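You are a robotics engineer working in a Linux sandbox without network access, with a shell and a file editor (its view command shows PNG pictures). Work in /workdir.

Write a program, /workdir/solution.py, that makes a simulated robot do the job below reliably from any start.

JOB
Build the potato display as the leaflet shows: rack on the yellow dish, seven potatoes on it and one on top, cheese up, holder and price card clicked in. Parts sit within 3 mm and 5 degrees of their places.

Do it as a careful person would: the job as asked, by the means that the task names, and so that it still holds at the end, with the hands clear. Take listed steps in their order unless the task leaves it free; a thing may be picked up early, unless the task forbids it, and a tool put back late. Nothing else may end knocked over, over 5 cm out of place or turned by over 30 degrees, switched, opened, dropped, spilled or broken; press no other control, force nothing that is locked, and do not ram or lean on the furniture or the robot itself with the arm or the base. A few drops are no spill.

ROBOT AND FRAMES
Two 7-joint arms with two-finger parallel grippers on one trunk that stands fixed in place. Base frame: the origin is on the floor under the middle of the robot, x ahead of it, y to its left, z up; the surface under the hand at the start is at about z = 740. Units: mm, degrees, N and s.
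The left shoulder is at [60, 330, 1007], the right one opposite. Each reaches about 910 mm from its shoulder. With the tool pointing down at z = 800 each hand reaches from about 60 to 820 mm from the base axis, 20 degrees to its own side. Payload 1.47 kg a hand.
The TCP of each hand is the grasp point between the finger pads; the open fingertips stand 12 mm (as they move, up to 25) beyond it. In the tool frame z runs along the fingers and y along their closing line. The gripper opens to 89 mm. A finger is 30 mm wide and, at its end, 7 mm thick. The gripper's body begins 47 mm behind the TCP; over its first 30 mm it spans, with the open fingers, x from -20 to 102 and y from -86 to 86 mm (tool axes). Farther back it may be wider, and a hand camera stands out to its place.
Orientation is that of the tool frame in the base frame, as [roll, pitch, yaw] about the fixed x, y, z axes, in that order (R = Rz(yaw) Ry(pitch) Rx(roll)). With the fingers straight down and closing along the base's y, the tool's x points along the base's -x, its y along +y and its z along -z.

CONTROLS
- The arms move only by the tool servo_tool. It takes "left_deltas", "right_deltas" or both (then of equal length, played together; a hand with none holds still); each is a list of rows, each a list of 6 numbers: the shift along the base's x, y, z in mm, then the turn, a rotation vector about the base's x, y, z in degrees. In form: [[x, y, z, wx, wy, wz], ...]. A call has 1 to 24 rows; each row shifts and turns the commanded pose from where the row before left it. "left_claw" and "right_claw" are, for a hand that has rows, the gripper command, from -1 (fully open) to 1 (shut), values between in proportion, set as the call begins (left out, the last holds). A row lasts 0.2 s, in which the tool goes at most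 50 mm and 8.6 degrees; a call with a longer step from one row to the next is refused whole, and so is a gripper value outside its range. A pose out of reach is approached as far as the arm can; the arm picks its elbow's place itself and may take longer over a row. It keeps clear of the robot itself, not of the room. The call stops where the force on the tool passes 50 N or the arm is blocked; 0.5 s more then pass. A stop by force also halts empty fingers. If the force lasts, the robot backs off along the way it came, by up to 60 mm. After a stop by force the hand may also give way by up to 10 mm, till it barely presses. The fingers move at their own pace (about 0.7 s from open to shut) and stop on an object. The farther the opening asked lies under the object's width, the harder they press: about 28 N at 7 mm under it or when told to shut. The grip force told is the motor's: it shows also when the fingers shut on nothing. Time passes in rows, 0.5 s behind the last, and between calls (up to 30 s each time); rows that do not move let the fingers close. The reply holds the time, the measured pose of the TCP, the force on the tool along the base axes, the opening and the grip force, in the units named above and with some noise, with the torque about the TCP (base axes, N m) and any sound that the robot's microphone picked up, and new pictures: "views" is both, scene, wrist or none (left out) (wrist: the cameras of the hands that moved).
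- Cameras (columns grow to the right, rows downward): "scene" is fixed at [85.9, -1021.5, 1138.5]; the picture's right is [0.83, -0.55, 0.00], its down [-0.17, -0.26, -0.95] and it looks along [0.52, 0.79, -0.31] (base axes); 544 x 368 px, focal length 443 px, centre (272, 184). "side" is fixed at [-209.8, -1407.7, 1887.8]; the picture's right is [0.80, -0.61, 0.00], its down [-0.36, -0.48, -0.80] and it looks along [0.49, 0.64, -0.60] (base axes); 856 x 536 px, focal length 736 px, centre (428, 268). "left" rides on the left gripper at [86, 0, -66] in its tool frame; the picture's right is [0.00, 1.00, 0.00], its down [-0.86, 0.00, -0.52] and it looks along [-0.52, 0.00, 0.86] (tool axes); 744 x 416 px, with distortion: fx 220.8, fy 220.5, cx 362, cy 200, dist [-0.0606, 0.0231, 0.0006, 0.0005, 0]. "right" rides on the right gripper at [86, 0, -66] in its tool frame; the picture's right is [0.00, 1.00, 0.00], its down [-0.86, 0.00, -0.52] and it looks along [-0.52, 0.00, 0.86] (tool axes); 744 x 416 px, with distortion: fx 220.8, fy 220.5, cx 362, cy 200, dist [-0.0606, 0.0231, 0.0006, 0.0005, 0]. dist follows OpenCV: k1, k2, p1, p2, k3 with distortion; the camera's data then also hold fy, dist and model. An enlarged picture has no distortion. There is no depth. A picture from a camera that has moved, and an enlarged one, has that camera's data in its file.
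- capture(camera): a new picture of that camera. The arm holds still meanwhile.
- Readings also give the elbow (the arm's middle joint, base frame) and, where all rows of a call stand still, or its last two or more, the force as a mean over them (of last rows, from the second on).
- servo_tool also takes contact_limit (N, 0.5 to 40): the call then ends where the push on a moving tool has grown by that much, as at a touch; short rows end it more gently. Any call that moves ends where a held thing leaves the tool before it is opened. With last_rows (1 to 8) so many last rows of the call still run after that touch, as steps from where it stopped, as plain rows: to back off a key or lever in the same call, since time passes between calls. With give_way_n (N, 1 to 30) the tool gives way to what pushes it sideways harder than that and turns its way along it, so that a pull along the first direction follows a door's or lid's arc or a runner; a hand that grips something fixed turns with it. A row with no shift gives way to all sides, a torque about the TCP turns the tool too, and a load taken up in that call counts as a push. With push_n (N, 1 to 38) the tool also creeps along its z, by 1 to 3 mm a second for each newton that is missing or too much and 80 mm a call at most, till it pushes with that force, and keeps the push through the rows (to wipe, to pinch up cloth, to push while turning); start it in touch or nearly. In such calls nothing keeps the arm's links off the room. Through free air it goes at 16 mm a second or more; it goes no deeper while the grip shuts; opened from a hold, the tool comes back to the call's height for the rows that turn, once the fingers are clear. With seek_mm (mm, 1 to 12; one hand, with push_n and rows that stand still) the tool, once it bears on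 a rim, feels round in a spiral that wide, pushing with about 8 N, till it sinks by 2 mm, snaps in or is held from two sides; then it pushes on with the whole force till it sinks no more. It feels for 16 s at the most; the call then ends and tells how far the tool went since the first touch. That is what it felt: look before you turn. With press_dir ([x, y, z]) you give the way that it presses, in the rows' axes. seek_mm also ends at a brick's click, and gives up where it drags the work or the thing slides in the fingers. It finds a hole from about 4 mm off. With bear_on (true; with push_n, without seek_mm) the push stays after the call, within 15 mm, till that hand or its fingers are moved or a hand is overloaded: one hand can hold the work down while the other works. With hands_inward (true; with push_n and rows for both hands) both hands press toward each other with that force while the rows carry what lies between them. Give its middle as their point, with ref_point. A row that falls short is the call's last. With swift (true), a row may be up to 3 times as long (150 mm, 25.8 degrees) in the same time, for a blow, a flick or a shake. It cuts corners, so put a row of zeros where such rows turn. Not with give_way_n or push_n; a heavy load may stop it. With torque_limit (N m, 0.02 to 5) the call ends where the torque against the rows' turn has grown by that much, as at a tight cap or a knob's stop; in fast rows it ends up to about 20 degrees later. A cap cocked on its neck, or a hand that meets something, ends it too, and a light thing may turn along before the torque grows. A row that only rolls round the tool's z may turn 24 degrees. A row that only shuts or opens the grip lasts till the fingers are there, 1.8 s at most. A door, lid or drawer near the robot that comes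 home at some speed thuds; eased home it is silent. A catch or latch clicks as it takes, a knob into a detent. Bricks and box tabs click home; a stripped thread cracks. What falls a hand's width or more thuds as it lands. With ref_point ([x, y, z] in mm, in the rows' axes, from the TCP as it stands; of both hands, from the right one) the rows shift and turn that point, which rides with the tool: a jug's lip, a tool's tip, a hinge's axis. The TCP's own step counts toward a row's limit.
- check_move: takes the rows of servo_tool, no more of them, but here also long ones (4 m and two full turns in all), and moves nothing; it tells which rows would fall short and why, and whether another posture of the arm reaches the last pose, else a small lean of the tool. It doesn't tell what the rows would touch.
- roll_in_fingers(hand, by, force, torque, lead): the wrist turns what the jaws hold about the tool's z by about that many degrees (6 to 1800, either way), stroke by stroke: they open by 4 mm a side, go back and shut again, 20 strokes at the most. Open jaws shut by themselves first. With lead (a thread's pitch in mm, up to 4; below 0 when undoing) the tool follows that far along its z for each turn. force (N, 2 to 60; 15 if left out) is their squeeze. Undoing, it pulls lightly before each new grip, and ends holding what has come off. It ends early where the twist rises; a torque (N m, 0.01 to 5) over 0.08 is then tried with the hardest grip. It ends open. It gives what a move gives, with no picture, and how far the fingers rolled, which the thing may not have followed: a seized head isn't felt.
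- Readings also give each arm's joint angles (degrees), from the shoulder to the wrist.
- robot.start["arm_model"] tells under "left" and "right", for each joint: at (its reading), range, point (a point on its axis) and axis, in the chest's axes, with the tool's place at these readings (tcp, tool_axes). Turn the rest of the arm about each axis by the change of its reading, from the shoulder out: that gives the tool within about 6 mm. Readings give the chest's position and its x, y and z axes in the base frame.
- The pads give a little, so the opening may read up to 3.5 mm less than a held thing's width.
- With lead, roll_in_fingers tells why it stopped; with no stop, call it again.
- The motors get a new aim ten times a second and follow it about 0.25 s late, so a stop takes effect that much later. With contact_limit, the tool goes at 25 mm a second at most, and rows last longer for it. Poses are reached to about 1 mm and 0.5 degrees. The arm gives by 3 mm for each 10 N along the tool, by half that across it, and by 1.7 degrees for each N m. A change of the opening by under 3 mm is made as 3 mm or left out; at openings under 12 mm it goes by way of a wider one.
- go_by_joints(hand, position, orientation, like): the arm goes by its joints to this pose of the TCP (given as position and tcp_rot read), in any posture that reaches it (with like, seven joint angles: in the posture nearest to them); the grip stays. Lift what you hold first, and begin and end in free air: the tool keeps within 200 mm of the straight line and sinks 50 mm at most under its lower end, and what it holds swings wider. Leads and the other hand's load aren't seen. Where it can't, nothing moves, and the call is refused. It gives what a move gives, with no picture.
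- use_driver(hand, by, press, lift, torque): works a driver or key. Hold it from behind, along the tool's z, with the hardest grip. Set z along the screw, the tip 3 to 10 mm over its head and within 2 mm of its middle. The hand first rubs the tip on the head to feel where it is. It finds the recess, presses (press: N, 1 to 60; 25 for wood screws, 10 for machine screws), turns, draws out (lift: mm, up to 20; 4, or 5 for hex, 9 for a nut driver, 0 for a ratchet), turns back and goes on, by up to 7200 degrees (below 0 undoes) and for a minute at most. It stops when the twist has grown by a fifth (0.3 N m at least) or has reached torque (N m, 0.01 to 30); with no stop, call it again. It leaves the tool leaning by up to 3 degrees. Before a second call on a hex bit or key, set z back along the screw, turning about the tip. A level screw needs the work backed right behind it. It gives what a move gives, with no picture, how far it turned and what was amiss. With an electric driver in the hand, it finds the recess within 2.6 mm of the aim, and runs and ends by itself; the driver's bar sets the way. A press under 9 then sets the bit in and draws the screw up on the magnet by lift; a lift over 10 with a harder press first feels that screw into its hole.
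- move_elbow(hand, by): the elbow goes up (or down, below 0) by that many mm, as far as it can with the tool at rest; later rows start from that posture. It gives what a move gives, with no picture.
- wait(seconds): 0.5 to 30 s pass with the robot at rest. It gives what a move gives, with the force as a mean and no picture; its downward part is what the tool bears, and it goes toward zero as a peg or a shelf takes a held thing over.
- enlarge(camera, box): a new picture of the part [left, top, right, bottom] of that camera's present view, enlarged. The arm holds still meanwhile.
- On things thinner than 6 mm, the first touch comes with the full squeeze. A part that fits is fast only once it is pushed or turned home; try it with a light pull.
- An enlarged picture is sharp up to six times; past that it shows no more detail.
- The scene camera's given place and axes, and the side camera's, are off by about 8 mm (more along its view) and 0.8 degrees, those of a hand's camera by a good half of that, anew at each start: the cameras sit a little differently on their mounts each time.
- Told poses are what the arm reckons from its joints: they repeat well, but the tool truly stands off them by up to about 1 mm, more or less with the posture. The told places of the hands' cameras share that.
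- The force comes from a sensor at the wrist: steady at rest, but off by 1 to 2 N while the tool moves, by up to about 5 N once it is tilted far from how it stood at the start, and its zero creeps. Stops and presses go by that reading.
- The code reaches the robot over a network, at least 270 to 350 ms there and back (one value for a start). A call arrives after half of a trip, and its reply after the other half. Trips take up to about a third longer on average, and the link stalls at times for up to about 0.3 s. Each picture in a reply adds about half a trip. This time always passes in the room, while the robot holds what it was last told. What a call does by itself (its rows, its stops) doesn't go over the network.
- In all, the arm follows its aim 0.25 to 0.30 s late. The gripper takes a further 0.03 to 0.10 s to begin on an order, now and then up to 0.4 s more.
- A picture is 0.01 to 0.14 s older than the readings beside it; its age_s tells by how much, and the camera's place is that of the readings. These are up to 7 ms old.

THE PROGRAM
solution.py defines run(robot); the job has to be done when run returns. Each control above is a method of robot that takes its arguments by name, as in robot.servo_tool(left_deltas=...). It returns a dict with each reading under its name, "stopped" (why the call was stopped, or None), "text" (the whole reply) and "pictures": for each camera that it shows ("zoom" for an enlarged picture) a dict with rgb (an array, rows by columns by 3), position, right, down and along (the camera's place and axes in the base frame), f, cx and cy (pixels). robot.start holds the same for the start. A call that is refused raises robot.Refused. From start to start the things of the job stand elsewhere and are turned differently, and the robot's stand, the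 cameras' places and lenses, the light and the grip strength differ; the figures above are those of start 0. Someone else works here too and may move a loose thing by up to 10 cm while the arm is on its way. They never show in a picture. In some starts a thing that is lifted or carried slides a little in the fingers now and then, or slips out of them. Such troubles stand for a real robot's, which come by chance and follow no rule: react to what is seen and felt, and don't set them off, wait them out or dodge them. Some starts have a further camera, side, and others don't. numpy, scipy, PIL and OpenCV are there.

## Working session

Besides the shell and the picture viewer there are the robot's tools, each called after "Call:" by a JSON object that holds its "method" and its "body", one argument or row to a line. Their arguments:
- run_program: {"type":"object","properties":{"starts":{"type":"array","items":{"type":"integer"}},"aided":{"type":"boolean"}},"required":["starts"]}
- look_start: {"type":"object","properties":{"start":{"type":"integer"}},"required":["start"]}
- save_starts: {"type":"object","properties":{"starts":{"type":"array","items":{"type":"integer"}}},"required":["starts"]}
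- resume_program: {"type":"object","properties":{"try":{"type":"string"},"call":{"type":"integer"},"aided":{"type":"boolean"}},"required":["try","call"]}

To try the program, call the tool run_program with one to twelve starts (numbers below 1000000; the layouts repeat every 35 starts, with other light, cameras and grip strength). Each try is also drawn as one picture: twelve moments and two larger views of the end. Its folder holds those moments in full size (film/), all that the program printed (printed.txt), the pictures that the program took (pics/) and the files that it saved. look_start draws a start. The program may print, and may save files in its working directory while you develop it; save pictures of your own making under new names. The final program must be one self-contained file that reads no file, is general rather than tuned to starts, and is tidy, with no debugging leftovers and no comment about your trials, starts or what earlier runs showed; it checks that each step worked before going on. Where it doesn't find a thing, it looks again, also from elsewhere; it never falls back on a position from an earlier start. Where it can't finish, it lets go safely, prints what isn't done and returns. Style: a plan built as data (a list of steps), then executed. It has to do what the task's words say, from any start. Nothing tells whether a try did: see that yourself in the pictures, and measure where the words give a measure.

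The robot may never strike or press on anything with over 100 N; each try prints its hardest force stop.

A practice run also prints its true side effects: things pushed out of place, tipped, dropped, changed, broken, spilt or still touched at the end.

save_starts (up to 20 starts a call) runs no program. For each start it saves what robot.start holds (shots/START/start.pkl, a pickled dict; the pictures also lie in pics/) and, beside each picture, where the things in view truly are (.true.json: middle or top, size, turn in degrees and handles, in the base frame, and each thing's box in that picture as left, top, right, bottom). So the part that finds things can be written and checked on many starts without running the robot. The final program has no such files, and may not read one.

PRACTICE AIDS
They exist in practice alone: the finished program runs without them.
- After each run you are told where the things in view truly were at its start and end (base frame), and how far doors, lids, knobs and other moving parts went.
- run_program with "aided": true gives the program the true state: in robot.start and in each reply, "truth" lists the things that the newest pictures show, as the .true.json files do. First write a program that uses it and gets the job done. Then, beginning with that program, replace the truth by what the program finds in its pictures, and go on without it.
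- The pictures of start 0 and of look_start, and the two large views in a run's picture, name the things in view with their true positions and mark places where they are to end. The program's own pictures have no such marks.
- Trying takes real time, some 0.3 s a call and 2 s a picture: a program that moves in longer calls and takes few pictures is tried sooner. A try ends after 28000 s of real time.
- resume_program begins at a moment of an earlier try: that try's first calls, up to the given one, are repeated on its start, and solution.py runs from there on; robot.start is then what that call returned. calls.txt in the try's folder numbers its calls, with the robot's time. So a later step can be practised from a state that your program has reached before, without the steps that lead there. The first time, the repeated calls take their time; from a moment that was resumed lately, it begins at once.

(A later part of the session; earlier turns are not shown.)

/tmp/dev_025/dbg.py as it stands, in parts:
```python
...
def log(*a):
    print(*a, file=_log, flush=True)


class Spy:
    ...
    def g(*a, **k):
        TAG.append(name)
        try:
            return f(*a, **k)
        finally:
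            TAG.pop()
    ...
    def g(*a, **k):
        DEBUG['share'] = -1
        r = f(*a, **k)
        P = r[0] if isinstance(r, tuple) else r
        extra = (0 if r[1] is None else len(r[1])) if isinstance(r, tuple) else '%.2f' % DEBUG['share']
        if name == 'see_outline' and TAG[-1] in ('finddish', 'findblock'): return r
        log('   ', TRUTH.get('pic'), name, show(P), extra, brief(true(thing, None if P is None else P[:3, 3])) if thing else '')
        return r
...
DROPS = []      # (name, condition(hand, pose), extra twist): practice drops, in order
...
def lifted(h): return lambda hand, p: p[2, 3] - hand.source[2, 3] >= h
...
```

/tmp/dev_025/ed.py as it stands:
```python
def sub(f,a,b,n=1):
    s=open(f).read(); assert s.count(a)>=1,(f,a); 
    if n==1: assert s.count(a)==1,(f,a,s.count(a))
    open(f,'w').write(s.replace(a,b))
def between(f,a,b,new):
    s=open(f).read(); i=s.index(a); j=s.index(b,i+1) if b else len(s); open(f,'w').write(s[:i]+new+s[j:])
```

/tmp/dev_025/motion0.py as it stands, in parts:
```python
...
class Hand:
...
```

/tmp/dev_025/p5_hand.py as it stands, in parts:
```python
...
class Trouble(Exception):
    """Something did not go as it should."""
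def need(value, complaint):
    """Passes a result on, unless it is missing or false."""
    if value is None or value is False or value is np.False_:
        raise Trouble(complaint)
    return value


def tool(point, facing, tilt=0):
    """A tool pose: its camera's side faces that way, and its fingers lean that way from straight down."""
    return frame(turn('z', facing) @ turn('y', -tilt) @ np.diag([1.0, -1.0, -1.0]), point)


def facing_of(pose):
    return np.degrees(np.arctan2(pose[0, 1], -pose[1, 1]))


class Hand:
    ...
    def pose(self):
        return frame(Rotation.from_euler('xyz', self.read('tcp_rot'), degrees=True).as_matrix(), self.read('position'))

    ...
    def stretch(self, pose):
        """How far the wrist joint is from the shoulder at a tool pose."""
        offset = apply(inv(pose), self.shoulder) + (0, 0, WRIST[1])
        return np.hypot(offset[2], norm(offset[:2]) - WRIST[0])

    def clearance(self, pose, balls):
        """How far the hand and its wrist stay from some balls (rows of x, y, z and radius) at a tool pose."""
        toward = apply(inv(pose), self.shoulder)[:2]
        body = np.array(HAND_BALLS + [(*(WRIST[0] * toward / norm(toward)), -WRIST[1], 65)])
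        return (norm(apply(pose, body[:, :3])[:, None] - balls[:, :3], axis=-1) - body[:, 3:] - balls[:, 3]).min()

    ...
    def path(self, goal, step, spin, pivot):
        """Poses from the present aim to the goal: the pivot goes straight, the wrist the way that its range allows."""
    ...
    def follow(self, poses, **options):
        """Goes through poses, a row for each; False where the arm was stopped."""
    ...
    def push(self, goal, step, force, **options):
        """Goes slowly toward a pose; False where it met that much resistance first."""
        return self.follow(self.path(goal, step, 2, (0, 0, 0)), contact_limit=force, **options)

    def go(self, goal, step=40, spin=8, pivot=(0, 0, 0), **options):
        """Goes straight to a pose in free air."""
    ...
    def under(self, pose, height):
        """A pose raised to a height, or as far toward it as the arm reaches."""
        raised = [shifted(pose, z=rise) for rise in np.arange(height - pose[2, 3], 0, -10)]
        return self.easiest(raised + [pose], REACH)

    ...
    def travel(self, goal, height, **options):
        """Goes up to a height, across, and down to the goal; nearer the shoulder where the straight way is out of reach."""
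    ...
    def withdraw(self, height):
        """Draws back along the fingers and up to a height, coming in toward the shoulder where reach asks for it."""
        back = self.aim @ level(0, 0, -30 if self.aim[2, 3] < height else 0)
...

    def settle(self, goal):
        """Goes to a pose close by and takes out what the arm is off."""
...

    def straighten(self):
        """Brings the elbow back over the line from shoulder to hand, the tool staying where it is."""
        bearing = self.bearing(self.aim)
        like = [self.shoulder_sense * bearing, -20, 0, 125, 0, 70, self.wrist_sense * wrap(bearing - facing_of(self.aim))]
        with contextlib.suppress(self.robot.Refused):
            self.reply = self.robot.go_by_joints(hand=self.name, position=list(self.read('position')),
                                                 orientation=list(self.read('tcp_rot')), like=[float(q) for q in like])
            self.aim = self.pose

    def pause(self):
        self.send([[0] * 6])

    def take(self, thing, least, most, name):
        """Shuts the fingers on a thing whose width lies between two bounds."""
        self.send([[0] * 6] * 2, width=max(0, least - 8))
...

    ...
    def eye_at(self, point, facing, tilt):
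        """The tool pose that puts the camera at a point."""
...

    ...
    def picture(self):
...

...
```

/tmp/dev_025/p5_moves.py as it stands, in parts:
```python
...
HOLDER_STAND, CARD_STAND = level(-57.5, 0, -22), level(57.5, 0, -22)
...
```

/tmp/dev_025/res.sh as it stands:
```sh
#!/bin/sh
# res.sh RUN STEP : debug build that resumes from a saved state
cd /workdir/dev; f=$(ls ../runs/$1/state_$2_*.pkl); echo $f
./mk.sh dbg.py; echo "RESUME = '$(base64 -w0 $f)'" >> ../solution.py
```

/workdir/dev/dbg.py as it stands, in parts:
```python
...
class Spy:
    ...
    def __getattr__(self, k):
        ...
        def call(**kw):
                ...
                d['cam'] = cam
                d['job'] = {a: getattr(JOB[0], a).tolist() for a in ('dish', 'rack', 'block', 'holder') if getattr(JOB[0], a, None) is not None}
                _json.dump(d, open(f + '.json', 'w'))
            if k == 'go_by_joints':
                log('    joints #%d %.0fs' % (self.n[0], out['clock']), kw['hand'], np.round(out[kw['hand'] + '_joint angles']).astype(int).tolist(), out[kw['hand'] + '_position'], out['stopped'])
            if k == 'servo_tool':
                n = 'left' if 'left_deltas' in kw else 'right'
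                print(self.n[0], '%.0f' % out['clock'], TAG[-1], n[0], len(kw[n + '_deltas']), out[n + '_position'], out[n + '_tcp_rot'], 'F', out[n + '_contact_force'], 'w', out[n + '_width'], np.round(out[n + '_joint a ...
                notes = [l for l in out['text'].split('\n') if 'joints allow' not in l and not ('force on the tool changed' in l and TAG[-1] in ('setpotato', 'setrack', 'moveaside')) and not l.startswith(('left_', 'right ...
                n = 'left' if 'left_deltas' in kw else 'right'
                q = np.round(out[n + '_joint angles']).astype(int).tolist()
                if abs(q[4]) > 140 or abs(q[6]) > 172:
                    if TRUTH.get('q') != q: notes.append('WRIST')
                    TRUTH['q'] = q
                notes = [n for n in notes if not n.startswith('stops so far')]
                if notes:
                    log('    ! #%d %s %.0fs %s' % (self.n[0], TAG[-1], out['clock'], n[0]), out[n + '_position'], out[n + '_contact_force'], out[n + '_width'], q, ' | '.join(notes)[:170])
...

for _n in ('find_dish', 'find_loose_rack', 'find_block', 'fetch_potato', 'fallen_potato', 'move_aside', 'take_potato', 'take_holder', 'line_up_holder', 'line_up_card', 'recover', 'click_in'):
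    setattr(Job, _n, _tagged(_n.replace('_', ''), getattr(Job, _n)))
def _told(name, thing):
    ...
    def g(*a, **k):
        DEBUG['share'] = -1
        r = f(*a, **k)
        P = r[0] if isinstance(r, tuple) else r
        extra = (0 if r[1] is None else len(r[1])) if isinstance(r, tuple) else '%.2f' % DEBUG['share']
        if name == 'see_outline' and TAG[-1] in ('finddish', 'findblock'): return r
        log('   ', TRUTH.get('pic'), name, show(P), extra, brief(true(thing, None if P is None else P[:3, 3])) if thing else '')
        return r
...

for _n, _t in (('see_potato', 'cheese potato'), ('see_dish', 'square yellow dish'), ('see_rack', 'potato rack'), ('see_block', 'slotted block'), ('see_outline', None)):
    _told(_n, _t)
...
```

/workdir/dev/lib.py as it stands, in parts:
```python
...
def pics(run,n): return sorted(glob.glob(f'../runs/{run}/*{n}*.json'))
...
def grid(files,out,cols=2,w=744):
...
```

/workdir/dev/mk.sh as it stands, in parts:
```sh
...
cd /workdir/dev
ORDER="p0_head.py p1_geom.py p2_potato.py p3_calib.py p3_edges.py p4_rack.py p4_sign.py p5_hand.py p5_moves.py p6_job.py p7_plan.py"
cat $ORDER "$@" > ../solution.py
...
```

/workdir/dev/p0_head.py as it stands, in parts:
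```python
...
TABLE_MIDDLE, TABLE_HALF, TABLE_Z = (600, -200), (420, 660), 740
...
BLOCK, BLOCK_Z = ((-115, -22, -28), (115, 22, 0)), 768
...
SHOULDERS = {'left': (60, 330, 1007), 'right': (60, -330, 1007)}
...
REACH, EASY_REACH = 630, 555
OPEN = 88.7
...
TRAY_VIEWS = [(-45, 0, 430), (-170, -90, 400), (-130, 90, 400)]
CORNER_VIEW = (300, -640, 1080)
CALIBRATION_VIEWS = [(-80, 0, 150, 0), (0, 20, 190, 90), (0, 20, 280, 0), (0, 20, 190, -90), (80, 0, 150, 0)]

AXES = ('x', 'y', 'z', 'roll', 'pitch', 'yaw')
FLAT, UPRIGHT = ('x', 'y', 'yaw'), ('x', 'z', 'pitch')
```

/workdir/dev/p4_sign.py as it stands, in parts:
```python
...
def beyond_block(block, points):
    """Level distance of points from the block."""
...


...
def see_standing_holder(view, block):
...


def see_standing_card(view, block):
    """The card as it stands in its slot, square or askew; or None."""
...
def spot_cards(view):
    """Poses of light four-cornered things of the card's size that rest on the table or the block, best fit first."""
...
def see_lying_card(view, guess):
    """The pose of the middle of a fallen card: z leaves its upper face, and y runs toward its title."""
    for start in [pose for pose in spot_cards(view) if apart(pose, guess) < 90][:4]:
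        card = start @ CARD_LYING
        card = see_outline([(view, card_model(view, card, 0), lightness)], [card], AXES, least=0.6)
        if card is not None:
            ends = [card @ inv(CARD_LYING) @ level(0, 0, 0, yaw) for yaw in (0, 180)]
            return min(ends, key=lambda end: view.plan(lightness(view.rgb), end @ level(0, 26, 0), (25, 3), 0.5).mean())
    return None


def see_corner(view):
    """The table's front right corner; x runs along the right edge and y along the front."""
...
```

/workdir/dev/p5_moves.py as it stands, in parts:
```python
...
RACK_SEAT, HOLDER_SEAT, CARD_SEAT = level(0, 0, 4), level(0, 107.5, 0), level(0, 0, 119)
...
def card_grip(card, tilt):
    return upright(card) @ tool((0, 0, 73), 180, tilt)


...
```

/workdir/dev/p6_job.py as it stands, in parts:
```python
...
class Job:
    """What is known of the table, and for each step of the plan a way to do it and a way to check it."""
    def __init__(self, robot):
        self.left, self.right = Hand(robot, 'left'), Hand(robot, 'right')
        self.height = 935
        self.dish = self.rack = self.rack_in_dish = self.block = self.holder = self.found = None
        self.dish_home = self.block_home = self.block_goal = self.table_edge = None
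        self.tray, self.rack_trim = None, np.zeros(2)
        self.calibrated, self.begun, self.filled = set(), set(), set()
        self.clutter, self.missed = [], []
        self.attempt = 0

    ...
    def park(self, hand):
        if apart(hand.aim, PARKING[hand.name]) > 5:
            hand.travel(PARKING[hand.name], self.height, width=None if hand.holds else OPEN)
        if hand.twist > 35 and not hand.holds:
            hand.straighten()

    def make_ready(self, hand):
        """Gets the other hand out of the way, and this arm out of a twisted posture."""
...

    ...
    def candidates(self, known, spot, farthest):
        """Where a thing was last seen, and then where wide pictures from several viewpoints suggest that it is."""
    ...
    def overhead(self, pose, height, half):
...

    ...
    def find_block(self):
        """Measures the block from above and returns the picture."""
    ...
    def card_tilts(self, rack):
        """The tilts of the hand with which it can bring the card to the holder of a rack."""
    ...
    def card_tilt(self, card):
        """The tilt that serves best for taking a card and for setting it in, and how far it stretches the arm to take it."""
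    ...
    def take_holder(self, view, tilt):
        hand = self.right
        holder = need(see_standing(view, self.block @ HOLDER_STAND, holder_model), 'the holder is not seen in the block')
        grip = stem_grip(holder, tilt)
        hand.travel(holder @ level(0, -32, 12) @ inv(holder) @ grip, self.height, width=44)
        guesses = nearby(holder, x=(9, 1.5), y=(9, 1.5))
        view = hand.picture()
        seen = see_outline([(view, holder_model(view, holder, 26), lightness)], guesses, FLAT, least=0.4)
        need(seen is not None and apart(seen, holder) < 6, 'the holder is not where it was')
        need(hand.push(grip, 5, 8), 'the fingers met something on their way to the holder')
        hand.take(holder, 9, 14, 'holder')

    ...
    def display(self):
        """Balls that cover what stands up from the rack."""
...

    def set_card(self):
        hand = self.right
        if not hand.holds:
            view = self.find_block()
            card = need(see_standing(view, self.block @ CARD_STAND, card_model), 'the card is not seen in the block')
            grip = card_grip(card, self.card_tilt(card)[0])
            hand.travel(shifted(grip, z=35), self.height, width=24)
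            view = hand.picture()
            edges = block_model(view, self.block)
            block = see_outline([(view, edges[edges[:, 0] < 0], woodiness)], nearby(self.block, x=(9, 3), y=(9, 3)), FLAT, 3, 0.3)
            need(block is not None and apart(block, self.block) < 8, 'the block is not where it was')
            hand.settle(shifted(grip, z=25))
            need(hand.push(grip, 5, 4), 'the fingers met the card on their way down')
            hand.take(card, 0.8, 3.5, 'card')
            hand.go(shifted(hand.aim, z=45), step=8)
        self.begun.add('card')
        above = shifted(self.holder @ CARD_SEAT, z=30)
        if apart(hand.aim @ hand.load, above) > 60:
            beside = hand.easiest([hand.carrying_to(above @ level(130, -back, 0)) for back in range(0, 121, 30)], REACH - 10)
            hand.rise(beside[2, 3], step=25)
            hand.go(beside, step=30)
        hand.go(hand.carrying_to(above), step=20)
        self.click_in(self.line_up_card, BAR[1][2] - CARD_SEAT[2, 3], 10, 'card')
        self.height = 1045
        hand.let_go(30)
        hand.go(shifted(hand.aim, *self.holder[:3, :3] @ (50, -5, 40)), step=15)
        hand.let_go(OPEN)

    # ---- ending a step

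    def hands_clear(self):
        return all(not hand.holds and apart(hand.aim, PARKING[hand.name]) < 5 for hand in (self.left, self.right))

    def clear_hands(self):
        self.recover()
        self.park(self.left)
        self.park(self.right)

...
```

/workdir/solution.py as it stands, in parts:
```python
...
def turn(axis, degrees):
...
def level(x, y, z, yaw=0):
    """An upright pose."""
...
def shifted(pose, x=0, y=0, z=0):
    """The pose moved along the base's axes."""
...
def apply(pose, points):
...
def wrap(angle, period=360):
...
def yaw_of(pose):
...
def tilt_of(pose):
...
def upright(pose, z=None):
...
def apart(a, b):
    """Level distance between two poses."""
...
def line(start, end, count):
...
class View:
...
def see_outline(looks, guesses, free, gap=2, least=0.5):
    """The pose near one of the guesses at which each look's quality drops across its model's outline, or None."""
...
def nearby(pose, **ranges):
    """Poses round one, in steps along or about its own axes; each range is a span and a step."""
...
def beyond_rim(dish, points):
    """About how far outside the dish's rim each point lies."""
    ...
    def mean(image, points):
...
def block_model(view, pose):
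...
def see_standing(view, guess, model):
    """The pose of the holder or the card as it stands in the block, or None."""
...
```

```bash
cd /workdir/dev; cp -r /workdir/dev /tmp/dev_030; cat > /tmp/e.py <<'EOF'
from ed import *
sub('p5_hand.py', "    return np.degrees(np.arctan2(pose[0, 1], -pose[1, 1]))", "    return np.degrees(np.arctan2(pose[1, 0] + pose[0, 1], pose[0, 0] - pose[1, 1]))")
between('p5_hand.py', "    def straighten(self):", "    def pause(self):", '''    def swing(self, goal, like=None):
        """Goes to a pose by the joints; unless a posture is given, the elbow ends over the line from shoulder to hand."""
        bearing = self.bearing(goal)
        like = like or (self.shoulder_sense * bearing, -20, 0, 125, 0, 70, self.wrist_sense * wrap(bearing - facing_of(goal)))
        angles = Rotation.from_matrix(goal[:3, :3]).as_euler('xyz', degrees=True)
        self.reply = self.robot.go_by_joints(hand=self.name, position=goal[:3, 3].tolist(), orientation=angles.tolist(),
                                             like=[float(angle) for angle in like])
        self.aim = self.pose

''')
sub('p6_job.py', "            hand.straighten()\n", "            with contextlib.suppress(hand.robot.Refused):\n                hand.swing(hand.pose)\n")
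sub('p5_moves.py', "    return upright(card) @ tool((0, 0, 73), 180, tilt)", "    return card @ tool((0, 0, 73), 180, tilt)")
sub('p0_head.py', "CORNER_VIEW = (300, -640, 1080)\n", "CORNER_VIEW = (300, -640, 1080)\nLEVEL_POSTURE = (-103, 21, 0, 126, 48, 115, 113)\n")
open('p5_moves.py', 'a').write('''

def ring(centre, radius):
    return [centre + radius * turn('z', angle)[:, 0] for angle in range(0, 360, 30)]


def plan_route(start, goal, corners, room_at):
    """The first stop on a short way to a goal that keeps out of tight places, by way of some corners if need be."""
    def toll(a, b):
        return norm(b - a) * np.mean(1 + (np.minimum(room_at(line(a, b, 25)), 0) / 8) ** 2)

    routes = [[start, *first, *stops, goal] for first in [()] + [(point,) for point in ring(start, 80)]
              for count in range(3) for stops in itertools.permutations(corners, count)]
    route = min(routes, key=lambda route: sum(map(toll, route, route[1:])) + 10 * len(route))
    return next((stop for stop in route[1:] if norm(stop - start) > 25), goal)


def fingertips_on(point, facing, tilt):
    """The tool pose at which nearly shut fingers touch a level face at a point."""
    return tool(point, facing, tilt) @ level(15 if tilt else 0, 0, -25)
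''')
between('p6_job.py', "    def set_card(self):", "        above = shifted(self.holder @ CARD_SEAT, z=30)", '''    def take_card(self, card):
        hand = self.right
        grip = card_grip(card, self.card_tilt(card)[0])
        hand.travel(shifted(grip, z=35), self.height, width=24)
        view = hand.picture()
        edges = block_model(view, self.block)
        block = see_outline([(view, edges[edges[:, 0] < 0], woodiness)], nearby(self.block, x=(9, 3), y=(9, 3)), FLAT, 3, 0.3)
        need(block is not None and apart(block, self.block) < 8, 'the block is not where it was')
        hand.settle(shifted(grip, z=25))
        need(hand.push(grip, 5, 4), 'the fingers met the card on their way down')
        hand.take(card, 0.8, 3.5, 'card')
        self.begun.add('card')
        hand.go(shifted(hand.aim, z=45), step=8)

    def set_card(self):
        hand = self.right
        if not hand.holds:
            card = see_standing_card(self.find_block(), self.block)
            if card is None:
                self.pick_up_card()
            else:
                self.take_card(card)
''')
sub('p6_job.py', "see_standing(view, self.block @ HOLDER_STAND, holder_model)", "see_standing_holder(view, self.block)")
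sub('p6_job.py', "    # ---- ending a step\n", '''    # ---- a holder or card that has fallen

    def find_fallen(self, spot, see, name):
        """Measures a thing that lies on the table, looking first where it was last left."""
        def spot_beside_dish(view):
            return [pose for pose in spot(view) if beyond_rim(self.dish, pose[:3, 3]) > 0]

        self.block_home = self.block if self.block_home is None else self.block_home
        for guess in self.candidates(self.fallen.get(name), spot_beside_dish, 1000):
            self.fallen[name] = see(self.overhead(guess, 330, 110), guess)
            if self.fallen[name] is not None:
                return self.fallen[name]
        raise Trouble(f'the {name} is not to be seen')

    def drag_card(self, card, stop, spin):
        """Presses two fingertips on the card and drags it toward a stop; it follows most of the way and part of the turn."""
        hand, middle = self.right, card[:3, 3]
        way = (stop - middle) * (1, 1, 0)
        way *= min(1.1, 110 / norm(way))
        spot = max(apply(card, ring((0, 0, 1), 16)),
                   key=lambda spot: min(beyond_block(self.block, spot), 50) - 0.002 * (spot - middle) @ way)
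        strokes = ((fingertips_on(spot, hand.bearing(card) + aside - twirl / 2, tilt),
                    fingertips_on(spot + way, hand.bearing(card) + aside + twirl / 2, tilt))
                   for tilt, twirl in ((0, spin), (0, 0), (20, 0), (35, 0), (50, 0)) for aside in (0, -30, 30, -60))
        start, end = need(next((stroke for stroke in strokes if all(
            hand.stretch(pose) < REACH and hand.clearance(pose, self.display()) > 0 for pose in stroke)), None),
            'the card has fallen out of reach')
        hand.travel(hand.under(start, start[2, 3] + 25), self.height, width=20)
        need(not hand.push(shifted(start, z=-10), 3, 3), 'the fingers do not find the card')
        hand.follow(hand.path(shifted(end, z=hand.aim[2, 3] - start[2, 3]), 6, 5, (0, 0, 0)), push_n=8, press_dir=[0, 0, -1])
        hand.aim = hand.pose
        self.fallen['card'] = shifted(card, *0.8 * way)
        hand.withdraw(self.height)

    def pinch_card(self, card, tilt, corner):
        """Takes a card that juts over the table's front edge by its faces, with a level hand."""
        hand, card = self.right, upright(card, TABLE_Z + 2) @ CARD_LYING
        grip = card_grip(card, tilt)
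        foremost = apply(inv(corner) @ grip, [(15, 0, 25), (-15, 0, 25)])[:, 0].max()
        grip = shifted(grip, *corner[:3, 0] * min(0, -3 - foremost))
        upper = tool(apply(corner, (140, 150, 290)), 90, tilt)
        hand.travel(upper, self.height, width=24)
        try:
            hand.swing(shifted(grip @ level(0, 0, -40), z=200), LEVEL_POSTURE)
            hand.go(grip @ level(0, 0, -40), step=15)
            hand.settle(grip @ level(0, 0, -30))
            need(hand.push(grip, 4, 4), 'the fingers met something on their way to the card')
            hand.take(card, 0.8, 3.5, 'card')
            hand.source = self.block @ CARD_STAND
        finally:
            hand.withdraw(TABLE_Z + 200)
            hand.swing(upper)

    def pick_up_card(self):
        """Drags a fallen card to the table's front edge, turning it on the way, and takes it there."""
        def room_at(points):
            return np.min([beyond_block(self.block, points) - 62, points[:, 1] - corner[1, 3] - 60,
                           *(beyond_rim(self.dish @ level(0, back, 0), points) - 100 for back in (0, 150)),
                           865 - norm(points[:, :2] - hand.shoulder[:2], axis=1)], 0)

        hand, tilt = self.right, min(self.card_tilts(self.rack), default=55)
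        self.make_ready(hand)
        hand.travel(hand.eye_at(CORNER_VIEW, 0, 10), self.height, width=OPEN)
        corner = need(see_corner(hand.picture()), 'the table\\'s corner is not to be seen')
        corners = apply(self.block, [(x, y, TABLE_Z - BLOCK_Z) for x in (-180, 180) for y in (-87, 87)])
        for _ in range(25):
            card = self.find_fallen(spot_cards, see_lying_card, 'card')
            x, y, _ = apply(inv(corner), card[:3, 3])
            spin = wrap(yaw_of(corner) + 120 - tilt - yaw_of(card))
            if x > 160 or abs(y - 100) > 35 or abs(spin) > (15 if x < 60 else 8):
                lane = apply(corner, (210 if x < 140 else 100, 100, 0))
                stop = plan_route(upright(card, TABLE_Z)[:3, 3], lane, corners, room_at)
            elif x > 14:
                stop = apply(corner, (max(10, x / 3), y, 0))
            else:
                return self.pinch_card(card, tilt, corner)
            self.drag_card(card, stop, np.clip(spin / 0.6, -90, 90))
        raise Trouble('the card does not come to the table\\'s edge')

    # ---- ending a step
''')
sub('p6_job.py', "        self.clutter, self.missed = [], []\n", "        self.clutter, self.missed, self.fallen = [], [], {}\n")
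sub('dbg.py', "'recover', 'click_in'):", "'recover', 'click_in', 'find_fallen', 'drag_card', 'pinch_card', 'take_card'):")
sub('dbg.py', "('see_outline', None)):", "('see_outline', None), ('see_lying_card', 'cheese potato price card'), ('see_lying_holder', 'card holder'), ('see_corner', None)):")
sub('dbg.py', "TAG[-1] in ('finddish', 'findblock'): return r", "TAG[-1] in ('finddish', 'findblock', 'findfallen'): return r")
sub('dbg.py', "('setpotato', 'setrack', 'moveaside')", "('setpotato', 'setrack', 'moveaside', 'dragcard')")
open('dbg.py','a').write('''
_dc = Job.drag_card
def _drag(self, card, stop, spin):
    log('    DRAG to', np.round(stop[:2]), 'spin %.0f' % spin); return _dc(self, card, stop, spin)
Job.drag_card = _drag
''')
EOF
./py /tmp/e.py; ./res.sh 018_start53 21; cat >> ../solution.py <<'EOF'
EXTRA = dict(clutter=[], missed=[], rack_trim=np.zeros(2), fallen={}); SHIFT = 1; KEEP = 1
DROPS += [('card', lifted(140), [0, 0, 0, 20, 0, 0])]
EOF
grep -n "see_standing(" p*.py
```

```text
../runs/018_start53/state_21_call558.pkl
2097 ../solution.py
```

Call:
{"method": "resume_program", "body": {
  "try": "018_start53",
  "call": 558,
  "aided": true
}}

```text
start 53: the program ran to its end; ended at 1103 s after 165 calls; force stops 0; side effects: none; picture: runs/031_start53/film.png
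truly, at the start (base frame, mm): square yellow dish middle [597.0, -293.0, 776.0], turned 177.0 degrees; potato rack middle [592.0, -632.0, 765.0], turned 46.0 degrees; cheese potato middle [452.0, -73.0, 764.0], turned -178.0 degrees; cheese potato middle [453.0, 13.0, 764.0], turned 175.0 degrees; cheese potato middle [452.0, 96.0, 764.0], turned 0.0 degrees; cheese potato middle [550.0, -74.0, 764.0], turned 179.0 degrees; cheese potato middle [549.0, 8.0, 764.0], turned -5.0 degrees; cheese potato middle [552.0, 98.0, 764.0], turned -176.0 degrees; cheese potato middle [646.0, -79.0, 764.0], turned 3.0 degrees; cheese potato middle [649.0, 10.0, 764.0], turned 177.0 degrees; card holder middle [839.0, -455.0, 811.0], turned -104.0 degrees; cheese potato price card middle [813.0, -567.0, 781.0], turned -104.0 degrees; dark baking tray middle [550.0, 10.0, 746.0], turned -91.0 degrees; uncapped kale pouch middle [557.0, 300.0, 806.0], turned -87.0 degrees; uncapped kale pouch middle [627.0, 300.0, 806.0], turned -92.0 degrees; uncapped kale pouch middle [697.0, 300.0, 806.0], turned -89.0 degrees
truly, at the end (base frame, mm): square yellow dish middle [597.0, -293.0, 776.0], turned 177.0 degrees; potato rack middle [597.0, -292.0, 820.0], turned -94.0 degrees; cheese potato middle [662.0, -343.0, 835.0], turned -93.0 degrees; cheese potato middle [595.0, -291.0, 874.0], turned -94.0 degrees; cheese potato middle [595.0, -291.0, 835.0], turned -93.0 degrees; cheese potato middle [668.0, -248.0, 835.0], turned -94.0 degrees; cheese potato middle [591.0, -368.0, 835.0], turned -94.0 degrees; cheese potato middle [522.0, -335.0, 835.0], turned -93.0 degrees; cheese potato middle [601.0, -214.0, 835.0], turned -94.0 degrees; cheese potato middle [528.0, -240.0, 835.0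], turned -93.0 degrees; card holder middle [704.0, -298.0, 881.0], turned -93.0 degrees; cheese potato price card middle [910.0, -527.0, 741.0], turned -111.0 degrees; slotted block middle [774.0, -489.0, 754.0], turned -121.0 degrees; dark baking tray middle [550.0, 10.0, 746.0], turned -91.0 degrees; leaflet middle [902.0, -130.0, 873.0], turned -90.0 degrees
price card clicked in: the right hand was stopped
price card clicked in: the card has fallen out of reach
price card clicked in: the card has fallen out of reach
price card clicked in: the card has fallen out of reach
price card clicked in: the card has fallen out of reach
price card clicked in: the card has fallen out of reach
Not done: price card clicked in
```

```bash
cd /workdir/dev; cat > /tmp/a.py <<'EOF'
from lib import *
h=Hand.__new__(Hand); h.shoulder=np.array(SHOULDERS['right'],float)
for t in (0,20,35,45,50,55,60,65):
    print(t,[max(d for d in range(500,1000) if h.stretch(fingertips_on((60+d,-330,742),0,t))<L) for L in (630,640,648)], 'box height %.0f'%(110*np.cos(np.radians(t))-41*np.sin(np.radians(t))))
EOF
./py /tmp/a.py; cut -c1-200 ../runs/031_start53/log.txt | head -30
```

```text
0 [705, 715, 723] box height 110
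20 [779, 789, 797] box height 89
35 [831, 841, 849] box height 67
45 [854, 864, 873] box height 49
50 [862, 872, 880] box height 39
55 [867, 877, 885] box height 30
60 [869, 879, 888] box height 19
65 [867, 878, 886] box height 9
ACT price card clicked in #0 0s R [-2, 14, 6, 92, -2, 64, 5] [183, -329, 1278]
    001_findblock_rz see_block (774.9 -487.7 768.0 yaw -121.5 tilt 0.0) 0.92 T(774 -489 754 yaw -121 tilt 0)
    001_findblock_rz see_outline (744.7 -537.1 746.0 yaw -121.4 tilt 0.0) 1.00 
    002_takecard_rw see_outline (775.3 -485.6 768.0 yaw -121.5 tilt 0.0) 0.62 
  DROP card (745.0 -536.6 901.9 yaw -121.8 tilt 20.1)
    ! #19 setcard 845s r [724.1, -524.2, 969.6] [2.4, -4.6, 2.7] 26.8 [-38, 36, 11, 83, 60, 60, -131] heard: thud, thud
  TROUBLE #21 ['x', 'setcard'] the right hand was stopped
    003_cardsits_lz see_outline (703.6 -297.9 815.5 yaw -93.5 tilt 0.3) 0.61 
    003_cardsits_lz see_outline None 0.22 
ACT price card clicked in #34 868s R [-38, 34, 10, 81, 58, 62, -128] [229, -450, 1221]
    004_findblock_rz see_block (774.3 -487.9 768.0 yaw -121.5 tilt 0.0) 0.93 T(774 -489 754 yaw -121 tilt 0)
    004_findblock_rz see_outline None 0.42 
    004_findblock_rz see_outline None 0.68 
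    005_setcard_rw see_outline (198.5 -798.1 740.0 yaw 0.2 tilt 0.0) 0.68 
    005_setcard_rw see_corner (198.5 -798.1 740.0 yaw 0.2 tilt 0.0) 0.68 
    007_findfallen_rz see_lying_card (910.0 -526.3 741.5 yaw 68.8 tilt 0.4) 1.00 T(910 -527 741 yaw -111 tilt 90)
    DRAG to [ 754. -687.] spin 44
  TROUBLE #49 ['x', 'setcard', 'dragcard'] the card has fallen out of reach
    008_cardsits_lz see_outline (703.6 -297.9 815.6 yaw -93.5 tilt 0.3) 0.61 
    008_cardsits_lz see_outline None 0.19 
ACT price card clicked in #61 917s R [-21, 38, 6, 72, 8, 43, -22] [267, -405, 1208]
    009_findblock_rz see_block (774.3 -488.4 768.0 yaw -121.5 tilt 0.0) 0.92 T(774 -489 754 yaw -121 tilt 0)
    009_findblock_rz see_outline None 0.19 
    009_findblock_rz see_outline None 0.68 
    010_setcard_rw see_outline (197.6 -797.9 740.0 yaw -0.0 tilt 0.0) 0.62 
    010_setcard_rw see_corner (197.6 -797.9 740.0 yaw -0.0 tilt 0.0) 0.62 
    011_findfallen_rz see_lying_card (910.1 -526.5 741.3 yaw 68.8 tilt 0.5) 1.00 T(910 -527 741 yaw -111 tilt 90)
    DRAG to [ 754. -687.] spin 44
  TROUBLE #73 ['x', 'setcard', 'dragcard'] the card has fallen out of reach
    012_cardsits_lz see_outline (703.6 -297.9 815.9 yaw -93.5 tilt 0.3) 0.61 
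```

```bash
cd /workdir/dev; cat > /tmp/e.py <<'EOF'
from ed import *
sub('p6_job.py', '''            card = see_standing_card(self.find_block(), self.block)
            if card is None:
                self.pick_up_card()
            else:
                self.take_card(card)
''', '''            standing = see_standing_card(self.find_block(), self.block)
            if (standing is None or 'card' in self.begun) and self.find_fallen('card', spot_cards, see_lying_card):
                self.pick_up_card()
            else:
                self.take_card(need(standing, 'the card is not to be seen'))
''')
between('p6_job.py', "    def find_fallen(self", "    def pinch_card(", '''    def find_fallen(self, name, spot, see):
        """Whether a thing is found lying on the table; the search begins where it was last left."""
        def spot_beside_dish(view):
            return [pose for pose in spot(view) if beyond_rim(self.dish, pose[:3, 3]) > 0]

        for guess in self.candidates(self.fallen.get(name), spot_beside_dish, 1000):
            self.fallen[name] = see(self.overhead(guess, 330, 110), guess)
            if self.fallen[name] is not None:
                self.block_home = self.block if self.block_home is None else self.block_home
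                return True
        return False

    def drag_card(self, card, stop, spin):
        """Presses two fingertips on the card and drags it toward a stop; it follows most of the way and part of the turn."""
        def feasible(stroke):
            return all(hand.stretch(pose) < REACH + 8 and hand.clearance(pose, self.display()) > 0 for pose in stroke)

        hand, way = self.right, (stop - card[:3, 3]) * (1, 1, 0)
        way *= min(1.1, 110 / norm(way))
        spots = [spot for radius in (16, 28) for spot in sorted(
            apply(card, ring((0, 0, 1), radius)), key=lambda spot: 0.002 * spot @ way - min(beyond_block(self.block, spot), 50))]
        strokes = ((fingertips_on(spot, hand.bearing(card) + aside - twirl / 2, tilt),
                    fingertips_on(spot + way, hand.bearing(card) + aside + twirl / 2, tilt))
                   for spot in spots for tilt, twirl in ((0, spin), (0, 0), (20, 0), (35, 0), (50, 0)) for aside in (0, -30, 30, -60))
        start, end = need(next(filter(feasible, strokes), None), 'the card has fallen out of reach')
        hand.travel(hand.under(start, start[2, 3] + 25), self.height, width=20)
        need(not hand.push(shifted(start, z=-10), 3, 3), 'the fingers do not find the card')
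        hand.follow(hand.path(shifted(end, z=hand.aim[2, 3] - start[2, 3]), 6, 5, (0, 0, 0)), push_n=8, press_dir=[0, 0, -1])
        hand.aim = hand.pose
        self.fallen['card'] = shifted(card, *0.8 * way)
        hand.withdraw(self.height)

''')
sub('p6_job.py', '''                           *(beyond_rim(self.dish @ level(0, back, 0), points) - 100 for back in (0, 150)),
                           865 -''', '''                           beyond_rim(self.dish, points) - 100, 865 -''')
sub('p6_job.py', '''            card = self.find_fallen(spot_cards, see_lying_card, 'card')
''', '''            card = self.fallen['card']
''')
sub('p6_job.py', '''            self.drag_card(card, stop, np.clip(spin / 0.6, -90, 90))
''', '''            self.drag_card(card, stop, np.clip(spin / 0.6, -90, 90))
            need(self.find_fallen('card', spot_cards, see_lying_card), 'the card is not to be seen')
''')
sub('p4_sign.py', "for start in [pose for pose in spot_cards(view) if apart(pose, guess) < 90][:4]:", "for start in [pose for pose in spot_cards(view) if apart(pose, guess) < 90 and tilt_of(pose) < 60][:4]:")
EOF
./py /tmp/e.py; ./res.sh 018_start53 21; cat >> ../solution.py <<'EOF'
EXTRA = dict(clutter=[], missed=[], rack_trim=np.zeros(2), fallen={}); SHIFT = 1; KEEP = 1
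DROPS += [('card', lifted(140), [0, 0, 0, 20, 0, 0])]
EOF
```

```text
../runs/018_start53/state_21_call558.pkl
2097 ../solution.py
```

Call:
{"method": "resume_program", "body": {
  "try": "018_start53",
  "call": 558,
  "aided": true
}}

```text
start 53: the program ran to its end; ended at 1436 s after 333 calls; force stops 0; side effects: none; picture: runs/032_start53/film.png
truly, at the start (base frame, mm): square yellow dish middle [597.0, -293.0, 776.0], turned 177.0 degrees; potato rack middle [592.0, -632.0, 765.0], turned 46.0 degrees; cheese potato middle [452.0, -73.0, 764.0], turned -178.0 degrees; cheese potato middle [453.0, 13.0, 764.0], turned 175.0 degrees; cheese potato middle [452.0, 96.0, 764.0], turned 0.0 degrees; cheese potato middle [550.0, -74.0, 764.0], turned 179.0 degrees; cheese potato middle [549.0, 8.0, 764.0], turned -5.0 degrees; cheese potato middle [552.0, 98.0, 764.0], turned -176.0 degrees; cheese potato middle [646.0, -79.0, 764.0], turned 3.0 degrees; cheese potato middle [649.0, 10.0, 764.0], turned 177.0 degrees; card holder middle [839.0, -455.0, 811.0], turned -104.0 degrees; cheese potato price card middle [813.0, -567.0, 781.0], turned -104.0 degrees; dark baking tray middle [550.0, 10.0, 746.0], turned -91.0 degrees; uncapped kale pouch middle [557.0, 300.0, 806.0], turned -87.0 degrees; uncapped kale pouch middle [627.0, 300.0, 806.0], turned -92.0 degrees; uncapped kale pouch middle [697.0, 300.0, 806.0], turned -89.0 degrees
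truly, at the end (base frame, mm): square yellow dish middle [597.0, -293.0, 776.0], turned 177.0 degrees; potato rack middle [597.0, -292.0, 820.0], turned -94.0 degrees; cheese potato middle [662.0, -343.0, 835.0], turned -93.0 degrees; cheese potato middle [595.0, -291.0, 874.0], turned -94.0 degrees; cheese potato middle [595.0, -291.0, 835.0], turned -93.0 degrees; cheese potato middle [668.0, -248.0, 835.0], turned -94.0 degrees; cheese potato middle [591.0, -368.0, 835.0], turned -94.0 degrees; cheese potato middle [522.0, -335.0, 835.0], turned -93.0 degrees; cheese potato middle [601.0, -214.0, 835.0], turned -94.0 degrees; cheese potato middle [528.0, -240.0, 835.0], turned -93.0 degrees; card holder middle [704.0, -298.0, 881.0], turned -93.0 degrees; cheese potato price card middle [745.0, -537.0, 781.0], turned -122.0 degrees; dark baking tray middle [550.0, 10.0, 746.0], turned -91.0 degrees; pizza box right front ear middle [361.0, -925.0, 741.0], turned to -0.0 degrees (shut 90.0, open 0.0); pizza box inner wall middle [472.0, -871.0, 741.0], turned to 0.0 degrees (shut 90.0, open 0.0); pizza box wall top middle [472.0, -898.0, 741.0], turned to -0.0 degrees (shut 90.0, open 0.0)
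truly, parts that move: pizza box left front ear turns from 90 (shut) to 0 (open) degrees: -0 at the start, -0 to -0 on the way, -0 at the end; pizza box inner wall turns from 90 (shut) to 0 (open) degrees: 0 at the start, 0 to 0 on the way, 0 at the end; pizza box wall top turns from 90 (shut) to 0 (open) degrees: -0 at the start, -0 to -0 on the way, -0 at the end; pizza box front wall turns from 90 (shut) to 0 (open) degrees: -0 at the start, -0 to -0 on the way, -0 at the end; pizza box right front ear turns from 90 (shut) to 0 (open) degrees: -0 at the start, -0 to -0 on the way, -0 at the end
price card clicked in: the right hand was stopped
price card clicked in: it found no way there; nothing moved
price card clicked in: the card has fallen out of reach
price card clicked in: the card has fallen out of reach
price card clicked in: the card has fallen out of reach
price card clicked in: the card has fallen out of reach
Not done: price card clicked in
```

```bash
cd /workdir; grep -v "see_outline" runs/032_start53/log.txt | cut -c1-200 | head -70
```

```text
ACT price card clicked in #0 0s R [-2, 14, 6, 92, -2, 64, 5] [183, -329, 1278]
    001_findblock_rz see_block (774.9 -487.9 768.0 yaw -121.5 tilt 0.0) 0.91 T(774 -489 754 yaw -121 tilt 0)
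  DROP card (745.4 -536.2 901.8 yaw -121.7 tilt 19.8)
    ! #19 setcard 847s r [723.2, -525.1, 971.1] [2.5, -4.5, 2.4] 26.8 [-38, 36, 11, 83, 59, 60, -130] heard: thud, thud
  TROUBLE #21 ['x', 'setcard'] the right hand was stopped
ACT price card clicked in #34 870s R [-38, 34, 11, 82, 58, 62, -127] [227, -450, 1222]
    004_findblock_rz see_block (775.1 -487.8 768.0 yaw -121.4 tilt 0.0) 0.92 T(775 -489 754 yaw -121 tilt 0)
    006_findfallen_rz see_lying_card (893.5 -561.0 741.6 yaw 45.7 tilt 0.0) 1.00 T(894 -562 741 yaw -134 tilt 90)
    007_setcard_rw see_corner (196.7 -797.5 740.0 yaw -0.4 tilt 0.0) 0.65 
    DRAG to [ 756. -687.] spin 81
    008_findfallen_rz see_lying_card (819.8 -616.4 741.6 yaw 48.7 tilt 0.2) 1.00 T(820 -617 741 yaw -131 tilt 90)
    DRAG to [ 750. -656.] spin 77
    009_findfallen_rz see_lying_card (755.3 -652.1 741.6 yaw 49.1 tilt 0.3) 1.00 T(755 -653 741 yaw -131 tilt 90)
    DRAG to [ 297. -698.] spin 76
    010_findfallen_rz see_lying_card (662.9 -660.3 741.6 yaw 50.5 tilt 0.1) 1.00 T(663 -661 741 yaw -130 tilt 90)
    DRAG to [ 297. -698.] spin 74
    011_findfallen_rz see_lying_card (576.3 -672.1 741.4 yaw 90.0 tilt 0.1) 1.00 T(576 -673 741 yaw -90 tilt 90)
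    DRAG to [ 297. -698.] spin 8
    012_findfallen_rz see_lying_card (484.3 -679.4 741.6 yaw 96.3 tilt 1.0) 1.00 T(485 -680 741 yaw -84 tilt 90)
    DRAG to [ 297. -698.] spin -3
    013_findfallen_rz see_lying_card (392.9 -686.7 741.6 yaw 95.3 tilt 1.0) 1.00 T(393 -687 741 yaw -85 tilt 90)
    DRAG to [ 297. -698.] spin -1
    014_findfallen_rz see_lying_card (311.7 -692.9 741.5 yaw 97.0 tilt 1.0) 1.00 T(312 -694 741 yaw -83 tilt 90)
    DRAG to [ 236. -692.] spin -4
    015_findfallen_rz see_lying_card (245.4 -690.1 741.4 yaw 95.1 tilt 1.0) 1.00 T(246 -691 741 yaw -85 tilt 90)
    DRAG to [ 213. -690.] spin -1
    016_findfallen_rz see_lying_card (220.3 -689.2 741.7 yaw 95.4 tilt 0.8) 1.00 T(221 -690 741 yaw -85 tilt 90)
    DRAG to [ 207. -689.] spin -1
    017_findfallen_rz see_lying_card (208.9 -689.8 741.7 yaw 94.4 tilt 0.9) 1.00 T(209 -690 741 yaw -86 tilt 90)
    joints #178 1159s right [-105, 36, -5, 103, 51, 122, 119] [130.2, -712.3, 942.1] None
ACT price card clicked in #208 1222s R [-52, 61, 69, 49, -32, 84, -65] [262, -510, 1132]
    019_findblock_rz see_block (775.2 -488.1 768.0 yaw -121.5 tilt 0.0) 0.94 T(775 -489 754 yaw -121 tilt 0)
    joints #215 1241s right [-15, -25, 0, 125, 3, 70, -15] [441.0, -419.8, 1081.7] None
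    020_findfallen_rz see_lying_card None -1.00 T(745 -537 781 yaw -122 tilt 0)
    022_findfallen_rz see_lying_card None -1.00 T(745 -537 781 yaw -122 tilt 0)
    023_findfallen_rz see_lying_card None -1.00 T(745 -537 781 yaw -122 tilt 0)
    025_findfallen_rz see_lying_card (849.8 -282.8 747.9 yaw 88.9 tilt 43.8) 0.81 T(745 -537 781 yaw -122 tilt 0)
    026_setcard_rw see_corner (198.5 -797.9 740.0 yaw 0.0 tilt 0.0) 0.67 
    DRAG to [ 890. -352.] spin 10
  TROUBLE #237 ['x', 'setcard', 'dragcard'] the card has fallen out of reach
ACT price card clicked in #249 1295s R [-27, -35, -34, 140, -11, 65, -53] [-69, -296, 1273]
    028_findblock_rz see_block (774.9 -488.5 768.0 yaw -121.5 tilt 0.0) 0.92 T(775 -489 754 yaw -121 tilt 0)
    029_findfallen_rz see_lying_card (850.5 -281.3 750.1 yaw 89.2 tilt 42.0) 0.81 T(745 -537 781 yaw -122 tilt 0)
    030_setcard_rw see_corner (197.3 -797.8 740.0 yaw -0.3 tilt 0.0) 0.67 
    DRAG to [ 890. -351.] spin 9
  TROUBLE #262 ['x', 'setcard', 'dragcard'] the card has fallen out of reach
ACT price card clicked in #274 1337s R [-23, -35, -37, 139, -14, 66, -50] [-77, -306, 1270]
    032_findblock_rz see_block (775.1 -488.1 768.0 yaw -121.5 tilt 0.0) 0.91 T(775 -489 754 yaw -121 tilt 0)
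    033_findfallen_rz see_lying_card (850.5 -281.4 749.9 yaw 89.1 tilt 42.1) 0.81 T(745 -537 781 yaw -122 tilt 0)
    034_setcard_rw see_corner (198.4 -683.8 740.0 yaw 0.5 tilt 0.0) 0.67 
    DRAG to [ 920. -241.] spin 11
  TROUBLE #287 ['x', 'setcard', 'dragcard'] the card has fallen out of reach
ACT price card clicked in #299 1382s R [-18, -38, -41, 139, -17, 67, -47] [-93, -316, 1262]
    036_findblock_rz see_block (775.1 -488.1 768.0 yaw -121.5 tilt 0.0) 0.93 T(775 -489 754 yaw -121 tilt 0)
    037_findfallen_rz see_lying_card (850.2 -281.6 750.7 yaw 89.1 tilt 42.3) 0.83 T(745 -537 781 yaw -122 tilt 0)
    038_setcard_rw see_corner (198.7 -687.8 740.0 yaw 0.6 tilt 0.0) 0.62 
    DRAG to [ 919. -322.] spin 11
  TROUBLE #312 ['x', 'setcard', 'dragcard'] the card has fallen out of reach
real 224 s
```

```bash
cd /workdir; awk '$1>=172 && $1<=200' runs/032_start53/trace.txt | cut -c1-200; cd dev; ./py -c "
from lib import *
grid([pics('032_start53',n)[0].replace('json','png') for n in ('007_','034_','025_','017_')],'/tmp/g.png',2,700)"
```

```text
172 1143 dragcard r 1 [221.6, -687.1, 985.3] [179.9, 0.1, -66.8] F [0.4, -0.1, 0.0] w 20.0 [-55, -16, -10, 130, -3, 66, 4] None
173 1144 dragcard r 1 [223.5, -689.0, 989.8] [179.9, 0.0, -66.7] F [0.3, -0.1, 0.2] w 20.0 [-55, -16, -10, 129, -3, 66, 4] None
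174 1147 findfallen r 9 [221.8, -689.4, 1004.9] [179.9, -0.1, -0.1] F [0.4, -0.2, 0.4] w 20.0 [-48, -16, -16, 127, -5, 69, -62] None
175 1148 findfallen r 1 [222.1, -689.7, 1004.8] [180.0, -0.1, -0.1] F [0.2, -0.2, 0.1] w 20.0 [-48, -16, -16, 127, -5, 69, -62] None
177 1153 pinchcard r 15 [338.1, -648.0, 1030.5] [180.0, -25.2, 90.4] F [1.4, -0.7, 1.1] w 24.0 [-34, 7, -24, 98, 16, 98, -150] None
179 1163 pinchcard r 14 [130.6, -712.5, 741.6] [89.9, 0.1, 119.4] F [3.4, -6.8, 4.5] w 24.0 [-104, 65, -4, 89, 48, 111, 107] None
180 1164 pinchcard r 1 [139.5, -706.9, 741.7] [89.9, 0.1, 119.3] F [3.3, -7.0, 4.5] w 24.0 [-104, 64, -4, 91, 49, 110, 106] None
181 1165 pinchcard r 1 [139.4, -707.0, 741.7] [90.0, 0.1, 119.4] F [3.2, -7.1, 4.7] w 24.0 [-104, 64, -4, 91, 49, 110, 106] None
182 1166 pinchcard r 1 [138.6, -708.0, 741.6] [90.0, 0.1, 119.4] F [3.2, -7.2, 4.4] w 24.0 [-104, 64, -4, 91, 49, 110, 106] None
183 1167 pinchcard r 1 [138.7, -708.0, 741.6] [90.0, 0.1, 119.4] F [3.2, -6.9, 4.7] w 24.0 [-104, 64, -4, 91, 49, 110, 106] None
184 1168 pinchcard r 1 [139.0, -707.5, 742.5] [90.1, -0.3, 119.6] F [3.4, -6.9, 4.7] w 24.0 [-104, 63, -4, 91, 49, 110, 106] None
185 1169 pinchcard r 1 [139.2, -707.3, 742.5] [90.0, -0.3, 119.6] F [3.2, -6.8, 4.4] w 24.0 [-104, 63, -4, 91, 49, 110, 106] None
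186 1172 pinchcard r 8 [166.1, -692.5, 741.8] [90.0, -0.3, 119.7] F [3.3, -6.8, 4.5] w 24.0 [-101, 61, -4, 97, 50, 107, 105] None
187 1174 pinchcard r 2 [166.1, -692.5, 741.8] [90.0, -0.3, 119.6] F [3.2, -7.1, 4.4] w 2.0 [-101, 61, -4, 97, 50, 107, 105] None
188 1175 pinchcard r 2 [139.4, -707.8, 742.1] [90.1, -0.3, 119.6] F [3.4, -6.9, 4.6] w 2.0 [-103, 64, -5, 91, 49, 110, 106] None
189 1179 pinchcard r 14 [140.2, -707.5, 939.1] [90.0, 0.2, 119.6] F [3.3, -6.8, 4.2] w 2.0 [-104, 35, -5, 105, 51, 120, 118] None
190 1180 recover l 1 [399.9, 401.9, 1078.0] [-179.9, -10.0, -0.4] F [0.4, -0.1, -0.5] w 88.8 [-6, -34, -6, 132, -2, 72, -11] None
191 1181 recover l 1 [399.9, 401.9, 1078.0] [-179.9, -10.0, -0.4] F [0.5, 0.1, -0.8] w 88.8 [-6, -34, -6, 132, -2, 72, -11] None
192 1182 recover l 1 [399.9, 401.9, 1078.0] [-179.9, -10.0, -0.4] F [0.4, 0.3, -0.5] w 88.8 [-6, -34, -6, 132, -2, 72, -11] None
193 1184 recover l 2 [399.9, 401.9, 1078.0] [-179.9, -10.0, -0.4] F [0.5, 0.1, -0.6] w 88.8 [-6, -34, -6, 132, -2, 72, -11] None
194 1185 recover r 1 [140.1, -707.6, 939.0] [90.0, 0.2, 119.6] F [3.1, -7.0, 4.2] w 2.0 [-104, 35, -5, 105, 51, 120, 118] None
195 1186 recover r 3 [139.4, -708.2, 989.4] [90.0, 0.1, 119.6] F [3.2, -7.0, 4.2] w 2.0 [-104, 30, -5, 105, 53, 124, 123] None
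196 1192 recover r 24 [437.1, -624.3, 942.2] [133.1, -12.0, -89.2] F [0.9, 1.6, 2.3] w 2.0 [-46, 39, 33, 77, -40, 114, 82] None
197 1198 recover r 24 [734.4, -539.2, 894.0] [178.3, -24.7, 52.2] F [0.9, -1.6, 1.0] w 2.0 [-58, 66, 68, 64, -39, 66, -58] None
198 1199 recover r 1 [746.8, -536.4, 892.2] [-179.5, -25.0, 58.0] F [0.9, -1.4, 0.6] w 2.0 [-48, 71, 67, 47, -37, 77, -67] None
199 1200 recover r 2 [747.4, -536.4, 865.9] [-179.5, -25.0, 57.9] F [1.2, -1.5, 1.0] w 2.0 [-49, 72, 66, 50, -38, 74, -67] None
200 1204 recover r 14 [746.9, -536.0, 825.0] [-179.4, -25.0, 58.0] F [1.2, -1.6, 0.9] w 2.0 [-50, 75, 64, 53, -38, 70, -68] None
```

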